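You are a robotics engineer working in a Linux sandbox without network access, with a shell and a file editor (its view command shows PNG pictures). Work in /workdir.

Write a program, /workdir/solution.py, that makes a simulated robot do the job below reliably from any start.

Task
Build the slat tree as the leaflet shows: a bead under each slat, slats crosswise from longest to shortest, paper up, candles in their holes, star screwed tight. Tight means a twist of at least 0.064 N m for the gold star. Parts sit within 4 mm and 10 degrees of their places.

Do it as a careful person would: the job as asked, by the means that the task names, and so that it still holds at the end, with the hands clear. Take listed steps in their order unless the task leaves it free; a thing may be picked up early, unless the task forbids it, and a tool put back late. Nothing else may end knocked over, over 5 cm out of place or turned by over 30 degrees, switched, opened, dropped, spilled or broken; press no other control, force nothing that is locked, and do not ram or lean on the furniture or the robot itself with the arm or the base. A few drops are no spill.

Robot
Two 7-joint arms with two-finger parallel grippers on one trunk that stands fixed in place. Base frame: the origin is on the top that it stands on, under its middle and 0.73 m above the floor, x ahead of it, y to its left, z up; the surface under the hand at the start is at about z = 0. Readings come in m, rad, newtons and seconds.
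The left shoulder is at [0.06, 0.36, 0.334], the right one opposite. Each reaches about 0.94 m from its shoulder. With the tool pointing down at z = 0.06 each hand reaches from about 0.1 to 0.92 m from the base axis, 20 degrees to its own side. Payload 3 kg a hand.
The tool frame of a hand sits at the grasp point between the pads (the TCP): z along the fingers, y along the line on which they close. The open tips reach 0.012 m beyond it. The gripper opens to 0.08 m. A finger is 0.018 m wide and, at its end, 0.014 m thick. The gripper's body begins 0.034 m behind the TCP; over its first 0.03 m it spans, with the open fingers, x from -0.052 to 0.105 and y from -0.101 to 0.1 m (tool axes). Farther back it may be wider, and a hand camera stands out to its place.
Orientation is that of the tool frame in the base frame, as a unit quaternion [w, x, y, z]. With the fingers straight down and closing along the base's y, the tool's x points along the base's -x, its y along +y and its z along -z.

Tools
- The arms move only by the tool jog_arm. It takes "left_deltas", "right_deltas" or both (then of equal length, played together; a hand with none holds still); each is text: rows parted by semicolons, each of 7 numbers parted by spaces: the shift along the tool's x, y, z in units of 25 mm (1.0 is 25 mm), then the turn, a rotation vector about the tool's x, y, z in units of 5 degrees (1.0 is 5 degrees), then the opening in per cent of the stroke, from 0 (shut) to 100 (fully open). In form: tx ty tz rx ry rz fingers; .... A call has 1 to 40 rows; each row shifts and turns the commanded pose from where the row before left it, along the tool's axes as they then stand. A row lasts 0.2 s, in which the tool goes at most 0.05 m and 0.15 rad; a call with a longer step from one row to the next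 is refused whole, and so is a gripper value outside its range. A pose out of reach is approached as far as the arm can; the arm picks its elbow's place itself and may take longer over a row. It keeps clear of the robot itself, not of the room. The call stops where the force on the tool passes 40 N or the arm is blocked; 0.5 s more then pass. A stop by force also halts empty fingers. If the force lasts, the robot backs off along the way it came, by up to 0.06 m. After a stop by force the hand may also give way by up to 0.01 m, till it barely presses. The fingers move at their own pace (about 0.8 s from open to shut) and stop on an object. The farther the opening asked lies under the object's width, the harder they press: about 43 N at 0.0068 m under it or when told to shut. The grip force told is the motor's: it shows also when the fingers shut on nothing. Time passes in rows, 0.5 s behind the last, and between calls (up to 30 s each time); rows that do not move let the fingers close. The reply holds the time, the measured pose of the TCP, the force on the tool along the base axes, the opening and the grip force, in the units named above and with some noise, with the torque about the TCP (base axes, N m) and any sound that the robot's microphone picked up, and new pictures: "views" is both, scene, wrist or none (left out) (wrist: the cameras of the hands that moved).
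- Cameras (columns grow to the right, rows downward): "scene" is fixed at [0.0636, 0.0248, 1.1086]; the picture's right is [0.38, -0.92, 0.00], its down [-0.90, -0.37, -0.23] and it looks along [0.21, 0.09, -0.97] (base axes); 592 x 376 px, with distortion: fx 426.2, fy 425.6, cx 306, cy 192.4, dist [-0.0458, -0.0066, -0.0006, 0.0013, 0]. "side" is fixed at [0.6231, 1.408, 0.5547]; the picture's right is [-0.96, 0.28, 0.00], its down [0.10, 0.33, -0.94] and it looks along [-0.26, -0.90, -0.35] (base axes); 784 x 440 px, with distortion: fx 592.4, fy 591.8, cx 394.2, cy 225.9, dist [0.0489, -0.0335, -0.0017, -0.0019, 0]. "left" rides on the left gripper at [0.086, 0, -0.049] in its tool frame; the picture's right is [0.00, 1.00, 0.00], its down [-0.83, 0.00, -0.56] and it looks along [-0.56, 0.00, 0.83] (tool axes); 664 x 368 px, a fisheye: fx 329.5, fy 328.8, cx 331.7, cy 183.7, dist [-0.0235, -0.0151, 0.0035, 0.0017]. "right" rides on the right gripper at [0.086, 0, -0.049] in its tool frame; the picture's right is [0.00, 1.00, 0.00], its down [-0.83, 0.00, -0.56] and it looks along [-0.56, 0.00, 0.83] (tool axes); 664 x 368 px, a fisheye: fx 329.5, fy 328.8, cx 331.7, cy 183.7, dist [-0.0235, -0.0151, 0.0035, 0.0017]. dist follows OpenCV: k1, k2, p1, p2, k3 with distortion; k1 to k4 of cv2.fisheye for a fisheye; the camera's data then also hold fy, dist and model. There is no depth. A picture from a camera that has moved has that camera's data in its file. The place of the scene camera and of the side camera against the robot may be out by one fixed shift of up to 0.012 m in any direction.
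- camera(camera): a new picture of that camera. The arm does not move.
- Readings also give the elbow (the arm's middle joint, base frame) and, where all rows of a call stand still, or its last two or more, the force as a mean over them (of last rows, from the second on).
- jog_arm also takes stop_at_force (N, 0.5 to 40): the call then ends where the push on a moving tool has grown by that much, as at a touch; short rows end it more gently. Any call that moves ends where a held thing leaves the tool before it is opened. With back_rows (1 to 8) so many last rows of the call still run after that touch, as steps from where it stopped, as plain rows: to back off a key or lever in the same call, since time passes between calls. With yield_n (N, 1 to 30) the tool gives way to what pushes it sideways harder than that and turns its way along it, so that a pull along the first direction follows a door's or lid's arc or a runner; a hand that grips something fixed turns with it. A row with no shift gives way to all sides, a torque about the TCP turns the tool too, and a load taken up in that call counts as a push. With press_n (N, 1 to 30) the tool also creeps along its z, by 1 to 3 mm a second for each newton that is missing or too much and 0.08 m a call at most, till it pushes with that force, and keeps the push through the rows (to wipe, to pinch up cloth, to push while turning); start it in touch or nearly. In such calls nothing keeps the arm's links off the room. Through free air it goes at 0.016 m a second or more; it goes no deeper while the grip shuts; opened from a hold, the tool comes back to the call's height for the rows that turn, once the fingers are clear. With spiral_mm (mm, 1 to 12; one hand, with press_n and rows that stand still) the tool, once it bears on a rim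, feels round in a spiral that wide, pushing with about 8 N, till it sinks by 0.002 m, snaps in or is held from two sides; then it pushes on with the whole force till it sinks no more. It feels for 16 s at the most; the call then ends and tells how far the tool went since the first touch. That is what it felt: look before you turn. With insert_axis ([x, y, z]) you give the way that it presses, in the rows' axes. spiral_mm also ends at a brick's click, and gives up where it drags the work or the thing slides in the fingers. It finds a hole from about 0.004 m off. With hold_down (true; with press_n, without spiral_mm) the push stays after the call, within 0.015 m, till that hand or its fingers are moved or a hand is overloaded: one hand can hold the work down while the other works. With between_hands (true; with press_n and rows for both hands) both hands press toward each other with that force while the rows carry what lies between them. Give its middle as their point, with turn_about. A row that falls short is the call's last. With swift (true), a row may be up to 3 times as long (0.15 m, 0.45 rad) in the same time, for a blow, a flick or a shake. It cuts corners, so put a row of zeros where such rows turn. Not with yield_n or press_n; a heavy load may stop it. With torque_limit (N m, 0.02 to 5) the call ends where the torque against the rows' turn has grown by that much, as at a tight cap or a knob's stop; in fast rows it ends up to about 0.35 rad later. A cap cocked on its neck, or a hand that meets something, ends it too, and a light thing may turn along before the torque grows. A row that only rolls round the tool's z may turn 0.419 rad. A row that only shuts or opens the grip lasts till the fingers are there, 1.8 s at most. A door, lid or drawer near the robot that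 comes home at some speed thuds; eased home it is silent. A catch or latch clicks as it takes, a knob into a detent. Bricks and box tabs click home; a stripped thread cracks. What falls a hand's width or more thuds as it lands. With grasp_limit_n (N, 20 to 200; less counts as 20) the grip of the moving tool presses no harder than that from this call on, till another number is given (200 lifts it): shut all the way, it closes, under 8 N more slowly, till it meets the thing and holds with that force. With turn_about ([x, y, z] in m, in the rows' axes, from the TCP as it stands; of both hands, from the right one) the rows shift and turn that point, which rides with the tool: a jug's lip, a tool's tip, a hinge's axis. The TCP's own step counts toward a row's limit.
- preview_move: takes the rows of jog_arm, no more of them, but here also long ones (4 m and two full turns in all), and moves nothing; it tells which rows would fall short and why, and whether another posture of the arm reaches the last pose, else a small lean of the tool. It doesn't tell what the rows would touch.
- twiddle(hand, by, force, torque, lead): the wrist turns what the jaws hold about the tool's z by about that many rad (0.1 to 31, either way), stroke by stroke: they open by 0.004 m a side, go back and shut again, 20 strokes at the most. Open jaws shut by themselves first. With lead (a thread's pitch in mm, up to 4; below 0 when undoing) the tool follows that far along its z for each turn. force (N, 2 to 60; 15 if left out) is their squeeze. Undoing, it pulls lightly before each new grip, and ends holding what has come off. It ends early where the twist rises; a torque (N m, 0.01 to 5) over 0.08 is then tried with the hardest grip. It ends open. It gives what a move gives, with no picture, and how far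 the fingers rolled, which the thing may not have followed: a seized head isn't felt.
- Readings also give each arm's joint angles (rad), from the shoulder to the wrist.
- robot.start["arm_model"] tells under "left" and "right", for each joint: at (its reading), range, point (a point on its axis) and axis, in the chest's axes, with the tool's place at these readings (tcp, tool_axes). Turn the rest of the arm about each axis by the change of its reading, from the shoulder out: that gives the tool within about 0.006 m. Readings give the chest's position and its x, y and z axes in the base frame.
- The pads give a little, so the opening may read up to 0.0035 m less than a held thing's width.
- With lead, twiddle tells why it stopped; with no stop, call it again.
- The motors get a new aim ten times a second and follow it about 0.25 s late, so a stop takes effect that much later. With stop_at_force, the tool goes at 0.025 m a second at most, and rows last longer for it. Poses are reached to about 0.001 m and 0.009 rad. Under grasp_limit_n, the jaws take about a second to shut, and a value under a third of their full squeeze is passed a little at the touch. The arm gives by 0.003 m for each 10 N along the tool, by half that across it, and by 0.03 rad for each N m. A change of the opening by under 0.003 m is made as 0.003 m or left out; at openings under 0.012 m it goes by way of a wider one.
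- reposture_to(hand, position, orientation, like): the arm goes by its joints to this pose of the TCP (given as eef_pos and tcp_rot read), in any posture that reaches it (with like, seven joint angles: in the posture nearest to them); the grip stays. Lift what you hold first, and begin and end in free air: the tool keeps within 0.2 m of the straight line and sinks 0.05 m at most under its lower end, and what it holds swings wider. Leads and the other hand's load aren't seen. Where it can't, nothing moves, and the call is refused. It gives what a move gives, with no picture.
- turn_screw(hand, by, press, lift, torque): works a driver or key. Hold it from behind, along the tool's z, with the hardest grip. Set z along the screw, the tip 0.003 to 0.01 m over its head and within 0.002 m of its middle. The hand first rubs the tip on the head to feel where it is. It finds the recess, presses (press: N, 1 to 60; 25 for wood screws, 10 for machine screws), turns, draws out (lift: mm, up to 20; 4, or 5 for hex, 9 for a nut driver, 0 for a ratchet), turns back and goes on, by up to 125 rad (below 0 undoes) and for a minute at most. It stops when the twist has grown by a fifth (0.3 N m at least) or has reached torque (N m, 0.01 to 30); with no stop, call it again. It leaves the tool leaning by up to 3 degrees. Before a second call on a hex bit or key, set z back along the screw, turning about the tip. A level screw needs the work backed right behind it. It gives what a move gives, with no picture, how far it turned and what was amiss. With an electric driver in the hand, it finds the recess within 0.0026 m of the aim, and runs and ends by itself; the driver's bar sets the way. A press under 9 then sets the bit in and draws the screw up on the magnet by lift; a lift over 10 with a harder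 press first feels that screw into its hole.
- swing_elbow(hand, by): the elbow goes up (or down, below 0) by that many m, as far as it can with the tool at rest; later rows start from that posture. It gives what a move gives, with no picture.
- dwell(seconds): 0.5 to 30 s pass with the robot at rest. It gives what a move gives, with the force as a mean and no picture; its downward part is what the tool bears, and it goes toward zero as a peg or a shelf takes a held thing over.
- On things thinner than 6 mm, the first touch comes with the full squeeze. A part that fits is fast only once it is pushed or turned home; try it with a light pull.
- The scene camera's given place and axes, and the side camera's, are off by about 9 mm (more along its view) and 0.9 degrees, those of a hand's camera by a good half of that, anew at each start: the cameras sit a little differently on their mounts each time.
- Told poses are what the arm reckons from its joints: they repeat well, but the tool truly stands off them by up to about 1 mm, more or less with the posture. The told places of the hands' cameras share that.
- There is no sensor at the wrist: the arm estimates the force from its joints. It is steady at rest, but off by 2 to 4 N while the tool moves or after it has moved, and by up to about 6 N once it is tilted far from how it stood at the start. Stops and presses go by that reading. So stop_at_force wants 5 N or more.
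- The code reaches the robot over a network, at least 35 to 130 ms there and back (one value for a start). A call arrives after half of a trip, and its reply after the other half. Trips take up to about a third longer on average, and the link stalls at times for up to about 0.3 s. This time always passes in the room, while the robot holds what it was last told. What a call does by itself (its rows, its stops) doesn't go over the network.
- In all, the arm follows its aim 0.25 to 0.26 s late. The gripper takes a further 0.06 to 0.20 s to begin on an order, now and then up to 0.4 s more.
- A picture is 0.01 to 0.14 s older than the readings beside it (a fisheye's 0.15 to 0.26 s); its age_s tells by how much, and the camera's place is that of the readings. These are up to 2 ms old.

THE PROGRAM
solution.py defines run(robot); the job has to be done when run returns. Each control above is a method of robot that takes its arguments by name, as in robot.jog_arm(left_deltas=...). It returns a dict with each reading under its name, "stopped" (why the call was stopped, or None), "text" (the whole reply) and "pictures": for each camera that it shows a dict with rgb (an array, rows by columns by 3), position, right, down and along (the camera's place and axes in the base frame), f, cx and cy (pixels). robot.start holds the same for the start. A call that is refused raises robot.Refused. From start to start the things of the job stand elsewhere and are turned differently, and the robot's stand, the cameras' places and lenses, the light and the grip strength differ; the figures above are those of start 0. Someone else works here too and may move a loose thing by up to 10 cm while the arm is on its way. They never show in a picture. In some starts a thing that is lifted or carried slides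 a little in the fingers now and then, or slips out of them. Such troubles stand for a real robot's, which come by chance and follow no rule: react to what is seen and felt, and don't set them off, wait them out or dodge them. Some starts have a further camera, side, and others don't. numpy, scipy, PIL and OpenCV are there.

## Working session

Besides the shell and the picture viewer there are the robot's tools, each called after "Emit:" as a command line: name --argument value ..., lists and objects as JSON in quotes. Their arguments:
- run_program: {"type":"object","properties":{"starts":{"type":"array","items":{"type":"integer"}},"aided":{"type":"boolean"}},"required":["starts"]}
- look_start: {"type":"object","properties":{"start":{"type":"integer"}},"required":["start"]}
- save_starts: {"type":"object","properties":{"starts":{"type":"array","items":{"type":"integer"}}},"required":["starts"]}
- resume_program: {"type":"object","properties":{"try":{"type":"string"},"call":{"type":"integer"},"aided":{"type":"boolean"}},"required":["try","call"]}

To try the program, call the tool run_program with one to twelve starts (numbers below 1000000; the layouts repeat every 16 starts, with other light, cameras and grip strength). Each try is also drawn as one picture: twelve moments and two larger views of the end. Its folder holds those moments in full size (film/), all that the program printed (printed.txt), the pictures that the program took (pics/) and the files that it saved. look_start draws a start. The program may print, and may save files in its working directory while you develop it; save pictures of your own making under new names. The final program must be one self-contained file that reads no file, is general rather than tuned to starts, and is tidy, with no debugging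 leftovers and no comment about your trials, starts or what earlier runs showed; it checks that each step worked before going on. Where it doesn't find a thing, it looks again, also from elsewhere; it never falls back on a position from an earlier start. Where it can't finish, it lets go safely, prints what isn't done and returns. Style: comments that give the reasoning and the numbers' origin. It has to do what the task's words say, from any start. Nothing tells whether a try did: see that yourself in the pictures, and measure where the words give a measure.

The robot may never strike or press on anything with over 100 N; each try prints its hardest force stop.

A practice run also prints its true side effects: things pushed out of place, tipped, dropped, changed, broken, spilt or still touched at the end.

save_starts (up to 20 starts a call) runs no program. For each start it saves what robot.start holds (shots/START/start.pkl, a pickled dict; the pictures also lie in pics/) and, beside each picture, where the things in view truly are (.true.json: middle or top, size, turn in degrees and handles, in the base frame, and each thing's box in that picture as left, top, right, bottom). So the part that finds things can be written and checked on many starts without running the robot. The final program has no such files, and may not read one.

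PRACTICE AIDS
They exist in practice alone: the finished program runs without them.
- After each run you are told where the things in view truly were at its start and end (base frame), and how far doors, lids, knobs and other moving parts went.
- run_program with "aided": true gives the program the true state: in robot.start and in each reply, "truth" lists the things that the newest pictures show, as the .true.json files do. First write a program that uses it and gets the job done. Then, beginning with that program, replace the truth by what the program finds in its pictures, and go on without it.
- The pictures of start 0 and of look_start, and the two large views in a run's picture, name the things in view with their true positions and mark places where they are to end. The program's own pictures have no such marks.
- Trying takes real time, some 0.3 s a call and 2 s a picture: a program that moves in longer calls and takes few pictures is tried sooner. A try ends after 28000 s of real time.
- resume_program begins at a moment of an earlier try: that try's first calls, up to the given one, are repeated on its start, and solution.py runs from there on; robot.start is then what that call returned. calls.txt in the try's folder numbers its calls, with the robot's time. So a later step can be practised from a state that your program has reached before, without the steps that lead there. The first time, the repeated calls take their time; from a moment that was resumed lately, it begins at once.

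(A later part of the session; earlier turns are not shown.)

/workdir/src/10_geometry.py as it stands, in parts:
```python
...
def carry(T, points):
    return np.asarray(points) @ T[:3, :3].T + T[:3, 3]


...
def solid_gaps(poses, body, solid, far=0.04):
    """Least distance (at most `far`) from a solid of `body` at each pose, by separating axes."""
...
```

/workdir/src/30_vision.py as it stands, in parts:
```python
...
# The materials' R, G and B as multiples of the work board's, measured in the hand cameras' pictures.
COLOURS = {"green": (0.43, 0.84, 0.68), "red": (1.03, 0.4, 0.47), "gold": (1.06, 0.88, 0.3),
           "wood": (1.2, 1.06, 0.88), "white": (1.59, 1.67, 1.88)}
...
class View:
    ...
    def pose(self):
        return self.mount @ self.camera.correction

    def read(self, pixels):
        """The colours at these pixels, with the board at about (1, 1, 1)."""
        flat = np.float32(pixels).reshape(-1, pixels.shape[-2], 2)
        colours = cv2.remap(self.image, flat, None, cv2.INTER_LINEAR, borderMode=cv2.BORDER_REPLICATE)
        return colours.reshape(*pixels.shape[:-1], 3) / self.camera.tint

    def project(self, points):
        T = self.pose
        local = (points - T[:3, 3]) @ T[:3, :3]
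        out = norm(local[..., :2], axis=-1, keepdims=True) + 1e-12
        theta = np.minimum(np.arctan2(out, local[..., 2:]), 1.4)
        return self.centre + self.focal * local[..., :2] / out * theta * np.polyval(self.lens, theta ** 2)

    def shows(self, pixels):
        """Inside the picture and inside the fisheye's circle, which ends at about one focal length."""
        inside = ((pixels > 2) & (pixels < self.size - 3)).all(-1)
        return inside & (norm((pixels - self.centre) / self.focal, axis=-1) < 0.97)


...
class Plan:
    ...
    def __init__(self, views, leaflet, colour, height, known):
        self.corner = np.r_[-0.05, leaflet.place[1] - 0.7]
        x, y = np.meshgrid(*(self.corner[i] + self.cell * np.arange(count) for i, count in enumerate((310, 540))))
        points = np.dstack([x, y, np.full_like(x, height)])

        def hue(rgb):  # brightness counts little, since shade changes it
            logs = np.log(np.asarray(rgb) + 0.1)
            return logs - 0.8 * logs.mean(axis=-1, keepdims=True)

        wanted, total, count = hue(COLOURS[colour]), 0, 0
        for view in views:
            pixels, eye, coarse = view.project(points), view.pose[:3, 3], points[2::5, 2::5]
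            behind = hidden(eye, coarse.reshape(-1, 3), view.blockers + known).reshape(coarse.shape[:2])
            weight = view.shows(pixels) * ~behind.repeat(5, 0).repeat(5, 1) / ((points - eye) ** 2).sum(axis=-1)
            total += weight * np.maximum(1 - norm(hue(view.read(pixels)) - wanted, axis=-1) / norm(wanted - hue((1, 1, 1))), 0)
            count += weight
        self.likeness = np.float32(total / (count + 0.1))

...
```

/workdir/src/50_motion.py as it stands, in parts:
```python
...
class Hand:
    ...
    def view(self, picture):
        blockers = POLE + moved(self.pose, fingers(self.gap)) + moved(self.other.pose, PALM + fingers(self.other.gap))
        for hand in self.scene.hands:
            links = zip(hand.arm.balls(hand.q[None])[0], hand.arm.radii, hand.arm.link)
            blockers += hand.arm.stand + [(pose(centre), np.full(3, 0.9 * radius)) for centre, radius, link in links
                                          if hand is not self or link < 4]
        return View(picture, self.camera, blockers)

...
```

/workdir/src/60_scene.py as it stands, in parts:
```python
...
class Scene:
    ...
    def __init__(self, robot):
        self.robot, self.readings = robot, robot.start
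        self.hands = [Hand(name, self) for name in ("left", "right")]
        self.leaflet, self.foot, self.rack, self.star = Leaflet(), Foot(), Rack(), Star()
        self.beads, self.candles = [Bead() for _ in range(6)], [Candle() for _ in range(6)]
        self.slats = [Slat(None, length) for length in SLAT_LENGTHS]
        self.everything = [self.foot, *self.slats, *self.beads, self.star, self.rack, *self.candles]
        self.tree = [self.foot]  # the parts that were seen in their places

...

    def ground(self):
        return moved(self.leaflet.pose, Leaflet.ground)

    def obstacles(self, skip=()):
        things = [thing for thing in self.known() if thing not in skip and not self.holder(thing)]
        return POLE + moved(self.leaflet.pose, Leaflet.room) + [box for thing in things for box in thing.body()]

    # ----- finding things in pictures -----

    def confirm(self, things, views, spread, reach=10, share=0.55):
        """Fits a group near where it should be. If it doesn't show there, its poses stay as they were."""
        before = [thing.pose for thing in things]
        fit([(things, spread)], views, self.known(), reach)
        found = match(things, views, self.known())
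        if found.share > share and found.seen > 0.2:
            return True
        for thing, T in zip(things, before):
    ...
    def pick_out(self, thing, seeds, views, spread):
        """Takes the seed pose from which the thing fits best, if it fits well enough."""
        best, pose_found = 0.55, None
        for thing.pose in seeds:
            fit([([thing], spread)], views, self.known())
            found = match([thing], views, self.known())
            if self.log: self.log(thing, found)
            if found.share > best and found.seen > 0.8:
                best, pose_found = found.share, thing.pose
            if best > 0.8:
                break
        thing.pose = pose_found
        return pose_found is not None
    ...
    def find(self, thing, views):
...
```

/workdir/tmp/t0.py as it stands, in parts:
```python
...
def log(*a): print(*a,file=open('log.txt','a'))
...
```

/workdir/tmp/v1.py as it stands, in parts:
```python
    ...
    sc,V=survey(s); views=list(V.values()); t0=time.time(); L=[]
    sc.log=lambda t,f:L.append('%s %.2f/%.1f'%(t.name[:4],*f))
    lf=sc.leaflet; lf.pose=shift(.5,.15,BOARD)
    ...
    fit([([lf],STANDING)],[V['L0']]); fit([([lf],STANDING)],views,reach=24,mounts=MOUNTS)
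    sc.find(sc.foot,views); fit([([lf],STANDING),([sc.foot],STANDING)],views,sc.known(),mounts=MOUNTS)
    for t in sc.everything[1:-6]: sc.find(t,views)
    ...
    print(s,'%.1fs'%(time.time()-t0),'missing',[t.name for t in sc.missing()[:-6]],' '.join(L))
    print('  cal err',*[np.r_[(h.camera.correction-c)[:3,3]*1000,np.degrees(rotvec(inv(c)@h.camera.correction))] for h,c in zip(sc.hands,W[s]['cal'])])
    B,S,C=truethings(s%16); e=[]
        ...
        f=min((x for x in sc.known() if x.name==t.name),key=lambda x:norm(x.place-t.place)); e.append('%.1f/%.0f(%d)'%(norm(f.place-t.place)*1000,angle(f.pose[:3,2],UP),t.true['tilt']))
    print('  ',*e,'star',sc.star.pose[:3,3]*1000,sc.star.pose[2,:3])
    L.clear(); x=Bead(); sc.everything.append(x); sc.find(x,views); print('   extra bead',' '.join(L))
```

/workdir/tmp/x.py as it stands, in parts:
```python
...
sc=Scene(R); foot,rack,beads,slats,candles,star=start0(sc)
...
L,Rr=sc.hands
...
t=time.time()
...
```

```bash
cd /workdir && python - <<'E'
s=open('src/30_vision.py').read()
s=s.replace('"gold": (1.06, 0.88, 0.3)','"gold": (1.06, 0.98, 0.52)')
s=s.replace('''            return logs - 0.8 * logs.mean(axis=-1, keepdims=True)
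''','''            return logs - 0.8 * logs.mean(axis=-1, keepdims=True) - 0.2 * np.log(1.1)
''')
s=s.replace('''            total += weight * np.maximum(1 - norm(hue(view.read(pixels)) - wanted, axis=-1) / norm(wanted - hue((1, 1, 1))), 0)
''','''            hues = hue(view.read(pixels))
            hues /= np.maximum(hues @ wanted / (wanted @ wanted), 1)[..., None]  # a deeper colour is as good
            total += weight * np.maximum(1 - norm(hues - wanted, axis=-1) / norm(wanted), 0)
''')
open('src/30_vision.py','w').write(s)
s=open('src/60_scene.py').read()
s=s.replace('[self.foot, *self.slats, *self.beads, self.star, self.rack, *self.candles]','[self.foot, self.rack, *self.slats, *self.beads, self.star, *self.candles]')
s=s.replace('if best > 0.8:','if best > 0.85:')
open('src/60_scene.py','w').write(s)
s=open('tmp/v1.py').read()
s=s.replace("sc.log=lambda t,f:L.append('%s %.2f/%.1f'%(t.name[:4],*f))","sc.log=lambda t,f:L.append((t.name[:4]+' ' if not L or sc.last is not t else '')+'%.2f/%.0f'%f) or setattr(sc,'last',t)")
s=s.replace("    print('  cal err'","    if 0: print('  cal err'").replace("sc.star.pose[:3,3]*1000,sc.star.pose[2,:3])","sc.star.pose is not None and sc.star.place*1000)")
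open('tmp/v1.py','w').write(s)
E
python tmp/v1.py
```

```text
0 14.8s missing [] foot 0.94/8 rack 0.62/8 0.07/4 0.22/3 0.45/8 0.47/8 0.22/3 230  0.83/6 0.60/7 0.64/6 0.53/7 0.68/5 0.44/6 0.70/6 0.50/5 0.50/5 0.46/6 0.39/6 0.35/7 200  0.54/6 0.92/5 170  0.88/6 140  0.96/6 110  0.89/7 80 m 0.93/6 bead 0.98/8 bead 0.99/7 bead 0.97/8 bead 0.94/9 bead 0.90/7 bead 0.92/7 star 0.86/7
   0.7/0(0) 1.3/29(25) 0.8/0(0) 1.0/34(29) 1.3/0(0) 1.2/0(0) 1.3/0(0) 0.9/15(13) 1.6/0(0) 1.3/0(0) 1.6/0(0) 2.2/0(0) star [ 511.76 -124.51   20.99]
   extra bead bead 0.67/6 0.31/2 0.46/4 0.58/5 0.31/3 0.69/4 0.45/2 0.55/5 0.66/6 0.55/4 0.82/1 0.54/3
17 13.9s missing [] foot 0.94/7 rack 0.82/8 0.62/9 0.22/3 0.08/3 0.31/2 0.33/2 230  0.89/6 200  0.97/6 170  0.92/6 140  0.98/6 110  0.82/7 0.69/4 0.55/8 0.66/4 0.57/7 0.42/5 0.95/2 80 m 0.94/4 bead 0.98/9 bead 0.99/8 bead 0.95/8 bead 0.98/7 bead 0.97/7 bead 0.98/8 star 0.88/7
   0.7/0(0) 0.8/0(0) 1.1/42(42) 0.6/0(0) 0.7/0(0) 0.7/0(0) 1.1/0(0) 0.8/0(0) 1.1/0(0) 0.7/0(0) 415.3/87(0) 1.1/0(0) star [ 483.77 -151.59   19.21]
   extra bead bead 0.35/2 0.38/7 0.45/4 0.33/3 0.42/7 0.61/4 0.45/2 0.97/3
34 15.0s missing [] foot 0.95/8 rack 0.68/8 0.49/8 0.48/8 0.07/4 0.23/4 0.23/4 230  0.89/7 200  0.59/7 0.96/6 170  0.93/7 140  0.97/7 110  0.84/7 0.64/6 0.66/6 0.50/7 0.56/7 0.62/6 0.90/3 80 m 0.94/7 bead 0.97/7 bead 0.96/7 bead 0.95/8 bead 0.99/6 bead 0.95/6 bead 0.92/6 star 0.80/6 0.52/6 0.45/6 0.50/6 0.49/6 0.54/6
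   1.4/0(0) 1.5/0(0) 1.9/0(0) 1.2/0(0) 1.5/0(0) 1.9/34(29) 1.3/0(0) 1.2/0(0) 1.6/0(0) 1.3/0(0) 492.3/83(0) 1.5/0(0) star [ 247.11 -260.51   18.86]
   extra bead bead 0.30/6 0.30/3 0.44/3 0.63/3 0.40/5 0.66/4 0.60/5 0.57/3 0.34/3 0.77/2 0.54/3 0.54/5
51 13.1s missing [] foot 0.90/8 rack 0.67/5 0.49/6 0.51/5 0.39/6 0.39/6 0.17/6 230  0.91/9 200  0.95/8 170  0.61/6 0.92/8 140  0.99/6 110  0.98/4 80 m 0.96/3 bead 0.99/5 bead 0.99/7 bead 0.98/4 bead 0.97/2 bead 0.96/3 bead 0.99/7 star 0.82/8 0.38/8 0.55/8 0.56/8 0.34/8 0.58/8
   1.6/0(0) 1.5/0(0) 1.6/0(0) 1.9/0(0) 1.6/0(0) 3.7/11(0) 0.6/0(0) 0.6/0(0) 0.7/0(0) 1.0/0(0) 477.0/0(0) 394.1/0(0) star [235.47 -65.72  20.99]
   extra bead bead 0.31/2 0.34/6 0.31/4 0.45/4 0.35/4 0.63/2 0.61/2 0.93/2
68 14.2s missing [] foot 0.96/8 rack 0.65/8 0.47/8 0.51/8 0.42/8 0.39/8 0.39/8 230  0.86/6 200  0.97/6 170  0.93/6 140  0.96/6 110  0.83/7 0.50/7 0.56/7 0.58/6 0.64/5 0.56/7 0.95/3 80 m 0.95/6 bead 0.99/7 bead 0.98/7 bead 0.98/7 bead 0.95/8 bead 0.98/6 bead 0.65/7 0.42/2 0.89/7 star 0.80/8 0.43/8 0.49/8 0.52/8 0.53/8 0.30/8
   0.8/0(0) 1.1/0(0) 1.2/0(0) 0.7/0(0) 1.6/42(41) 1.1/0(0) 0.8/0(0) 0.6/0(0) 1.0/0(0) 0.7/16(16) 540.4/89(0) 1.2/0(0) star [227.39 -87.54  20.99]
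   extra bead bead 0.69/6 0.43/4 0.36/2 0.33/2 0.78/4 0.35/3 0.78/2 0.39/2 0.49/6 0.53/3 0.82/2 0.83/1
85 14.3s missing ['rack'] foot 0.93/9 rack 0.55/8 0.44/8 0.48/8 0.40/7 0.40/8 0.39/7 230  0.89/7 200  0.94/6 170  0.92/7 140  0.96/7 110  0.83/7 0.69/5 0.62/5 0.58/7 0.55/7 0.69/5 0.96/2 80 m 0.93/6 bead 0.95/8 bead 0.97/6 bead 0.97/7 bead 0.96/9 bead 0.98/6 bead 0.94/7 star 0.74/8 0.38/8 0.41/8 0.51/8 0.51/8 0.55/8
   2.5/0(0) 3.1/40(37) 1.8/40(34) 1.9/0(0) 2.7/0(0) 3.2/36(36) 0.9/0(0) 0.9/0(0) 1.0/0(0) 1.1/0(0) 545.1/80(0) 1.5/0(0) star [380.36  53.54  20.29]
   extra bead bead 0.37/5 0.42/5 0.70/4 0.25/3 0.65/3 0.46/4 0.89/3
102 15.0s missing [] foot 0.94/8 rack 0.63/8 0.43/8 0.44/8 0.35/8 0.42/8 0.34/8 230  0.81/6 0.62/6 0.81/6 0.61/6 0.55/6 0.49/7 0.45/6 0.38/7 0.47/6 0.52/6 0.40/7 0.52/6 200  0.56/7 0.92/4 170  0.89/7 140  0.95/6 110  0.88/7 80 m 0.94/6 bead 0.99/7 bead 0.97/9 bead 0.99/6 bead 0.97/7 bead 0.97/6 bead 0.95/6 star 0.85/7
   0.9/0(0) 0.9/30(28) 1.0/0(0) 1.4/0(0) 0.6/0(0) 0.9/0(0) 0.5/0(0) 1.2/6(4) 0.5/0(0) 0.3/0(0) 0.9/8(9) 0.2/0(0) star [473.22 -50.95  20.74]
   extra bead bead 0.67/6 0.41/6 0.73/5 0.81/3 0.33/2 0.66/5 0.51/6 0.73/3 0.79/3 0.91/2
119 15.5s missing [] foot 0.94/7 rack 0.79/8 0.55/8 0.56/8 0.08/3 0.19/3 0.00/2 230  0.89/6 200  0.60/5 0.73/5 0.91/5 170  0.90/5 140  0.96/6 110  0.83/8 0.62/5 0.59/8 0.55/8 0.66/4 0.53/7 0.93/3 80 m 0.93/5 bead 0.99/7 bead 0.99/7 bead 0.95/8 bead 0.93/8 bead 0.88/7 bead 0.93/7 star 0.77/10 0.37/10 0.29/10 0.34/10 0.33/9 0.52/9
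   1.3/0(0) 1.4/0(0) 2.5/0(0) 1.8/0(0) 1.5/0(0) 1.8/38(34) 1.8/0(0) 1.4/6(5) 1.9/0(0) 1.9/0(0) 619.2/101(0) 1.9/0(0) star [326.26 132.43  21.11]
   extra bead bead 0.37/7 0.37/2 0.40/7 0.46/4 0.73/4 0.29/2 0.45/2 0.53/7 0.63/3 0.80/1 0.87/2
```

```bash
cd /workdir && python - <<'E'
s=open('src/60_scene.py').read()
s=s.replace('''            if found.share > best and found.seen > 0.8:
''','''            if found.share > best and found.seen > 0.8 and self.room_for(thing) > -0.006:
''')
s=s.replace('''    # ----- finding things in pictures -----
''','''    def room_for(self, thing):
        return solid_gaps(thing.pose[None], thing.solid, self.obstacles([thing]) + self.ground())[0]

    # ----- finding things in pictures -----

    def balance(self, views):
        """Each camera has its own colour cast; the board's middle colour tells it."""
        board = carry(self.leaflet.pose, list(itertools.product(np.arange(-0.33, 0, 0.02), np.arange(-0.42, 0.42, 0.02), [0])))
        for hand in self.hands:
            seen = [(view, view.project(board)) for view in views if view.camera is hand.camera]
            colours = np.concatenate([view.read(pixels)[view.shows(pixels)] for view, pixels in seen])
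            hand.camera.tint[:] *= np.median(colours / colours[:, 1:2], axis=0)
''')
open('src/60_scene.py','w').write(s)
s=open('tmp/v1.py').read()
s=s.replace("    sc.find(sc.foot,views);","    sc.balance(views); sc.find(sc.foot,views);")
s=s.replace("sc.log=lambda t,f:L.append(","sc.log=lambda t,f:sc.room_for(t)>-.006 and f.share>.5 and L.append(").replace("not L or sc.last is not t","not L or getattr(sc,'last',0) is not t")
open('tmp/v1.py','w').write(s)
E
python tmp/v1.py
```

```text
0 15.4s missing [] foot 0.94/8 rack 0.69/8 0.51/8 230  0.83/6 0.61/7 0.64/6 0.69/5 0.53/7 0.63/6 0.57/5 200  0.93/5 170  0.89/6 140  0.97/6 110  0.90/7 80 m 0.93/6 bead 0.99/8 bead 0.99/7 bead 0.97/8 bead 0.95/9 bead 0.89/7 bead 0.92/7 star 0.85/7
   0.7/0(0) 1.3/29(25) 0.8/0(0) 1.1/34(29) 1.3/0(0) 1.2/0(0) 1.3/0(0) 0.9/15(13) 1.6/0(0) 1.4/0(0) 1.6/0(0) 2.2/0(0) star [ 511.78 -124.52   20.99]
   extra bead bead 0.53/4
17 14.9s missing [] foot 0.94/7 rack 0.74/9 0.59/9 0.57/8 0.51/9 230  0.90/6 200  0.97/6 170  0.93/6 140  0.98/6 110  0.83/7 0.56/8 0.52/7 0.67/4 80 m 0.94/4 bead 0.97/9 bead 0.99/8 bead 0.97/7 bead 0.97/7 bead 0.94/8 bead 0.97/8 star 0.86/7
   0.7/0(0) 0.8/0(0) 1.2/42(42) 0.6/0(0) 0.7/0(0) 0.7/0(0) 1.0/0(0) 0.8/0(0) 1.1/0(0) 0.7/0(0) 0.9/0(0) 1.1/0(0) star [ 483.76 -151.56   19.17]
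   extra bead bead 0.63/3
34 14.2s missing [] foot 0.94/8 rack 0.60/8 230  0.89/7 200  0.96/6 170  0.94/7 140  0.98/7 110  0.86/7 80 m 0.95/7 bead 0.97/7 bead 0.96/7 bead 0.95/8 bead 0.99/6 bead 0.95/6 bead 0.92/6 star 0.80/6
   1.4/0(0) 1.5/0(0) 1.9/0(0) 1.3/0(0) 1.1/6(0) 1.9/33(29) 1.4/0(0) 1.2/0(0) 1.6/0(0) 1.3/0(0) 1.8/0(0) 1.5/0(0) star [ 247.07 -260.61   18.7 ]
   extra bead 
51 14.7s missing [] foot 0.90/8 rack 0.73/5 0.53/6 0.59/5 230  0.90/9 200  0.95/8 170  0.91/8 140  0.99/6 0.85/6 0.95/6 bead 0.99/5 bead 0.99/7 bead 0.98/4 bead 0.97/2 bead 0.96/3 bead 0.99/7 star 0.83/8 0.57/8 0.58/8
   1.6/0(0) 1.5/0(0) 1.5/0(0) 1.9/0(0) 1.6/0(0) 3.7/11(0) 0.6/0(0) 0.6/0(0) 0.7/0(0) 1.0/0(0) 1.6/0(0) 0.8/0(0) star [235.51 -65.77  20.99]
   extra bead bead 0.68/2
68 17.7s missing [] foot 0.97/8 rack 0.76/8 0.56/8 0.59/8 230  0.85/6 0.85/6 0.52/6 0.60/6 0.50/6 0.54/6 200  0.96/6 170  0.92/6 140  0.96/6 110  0.82/7 0.58/6 0.55/7 0.64/5 0.61/7 80 m 0.95/6 bead 0.99/7 bead 0.98/7 bead 0.98/7 bead 0.96/8 bead 0.98/6 0.89/7 star 0.80/8 0.51/8 0.53/8
   0.7/0(0) 1.1/0(0) 1.2/0(0) 0.7/0(0) 1.5/42(41) 1.1/0(0) 0.8/0(0) 1.4/6(0) 1.0/0(0) 0.7/16(16) 1.3/0(0) 1.2/0(0) star [227.39 -87.63  20.99]
   extra bead bead 0.56/3
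85 15.5s missing [] foot 0.94/9 rack 0.63/8 0.50/8 0.54/8 230  0.88/7 200  0.94/6 170  0.92/7 140  0.95/7 110  0.83/7 0.69/5 0.62/5 0.55/7 0.69/5 80 m 0.93/6 bead 0.95/8 bead 0.97/6 bead 0.98/7 bead 0.96/9 bead 0.98/6 bead 0.93/7 star 0.76/8 0.52/8 0.56/8
   2.5/0(0) 3.0/40(37) 1.8/40(34) 1.9/0(0) 2.7/0(0) 3.2/36(36) 0.9/0(0) 0.9/0(0) 1.0/0(0) 1.0/0(0) 2.4/0(0) 1.5/0(0) star [380.29  53.58  20.57]
   extra bead 
102 15.1s missing [] foot 0.94/8 rack 0.64/8 230  0.81/6 0.62/6 0.81/6 0.61/6 0.55/6 0.52/6 0.52/6 0.93/4 170  0.89/7 140  0.95/6 110  0.89/7 80 m 0.94/6 bead 0.99/7 bead 0.98/9 bead 0.99/6 bead 0.97/7 bead 0.97/6 bead 0.95/6 star 0.86/7
   0.9/0(0) 0.9/30(28) 1.0/0(0) 1.4/0(0) 0.6/0(0) 0.9/0(0) 0.5/0(0) 1.2/6(4) 0.4/0(0) 0.3/0(0) 0.9/8(9) 0.2/0(0) star [473.08 -50.89  21.23]
   extra bead bead 0.79/3 0.62/2
119 16.3s missing [] foot 0.94/7 rack 0.71/8 0.50/8 0.52/8 230  0.90/6 0.91/5 170  0.91/5 140  0.97/6 110  0.85/8 0.66/4 0.61/8 0.56/8 0.54/7 80 m 0.93/5 bead 0.99/7 bead 0.99/7 bead 0.95/8 bead 0.92/8 bead 0.89/7 bead 0.91/7 star 0.77/10 0.51/9
   1.3/0(0) 1.4/0(0) 2.5/0(0) 1.8/0(0) 1.5/0(0) 1.9/39(34) 1.8/0(0) 1.4/6(5) 1.9/0(0) 1.8/0(0) 2.1/0(0) 1.9/0(0) star [326.38 132.3   20.97]
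   extra bead bead 0.51/2 0.63/3
```

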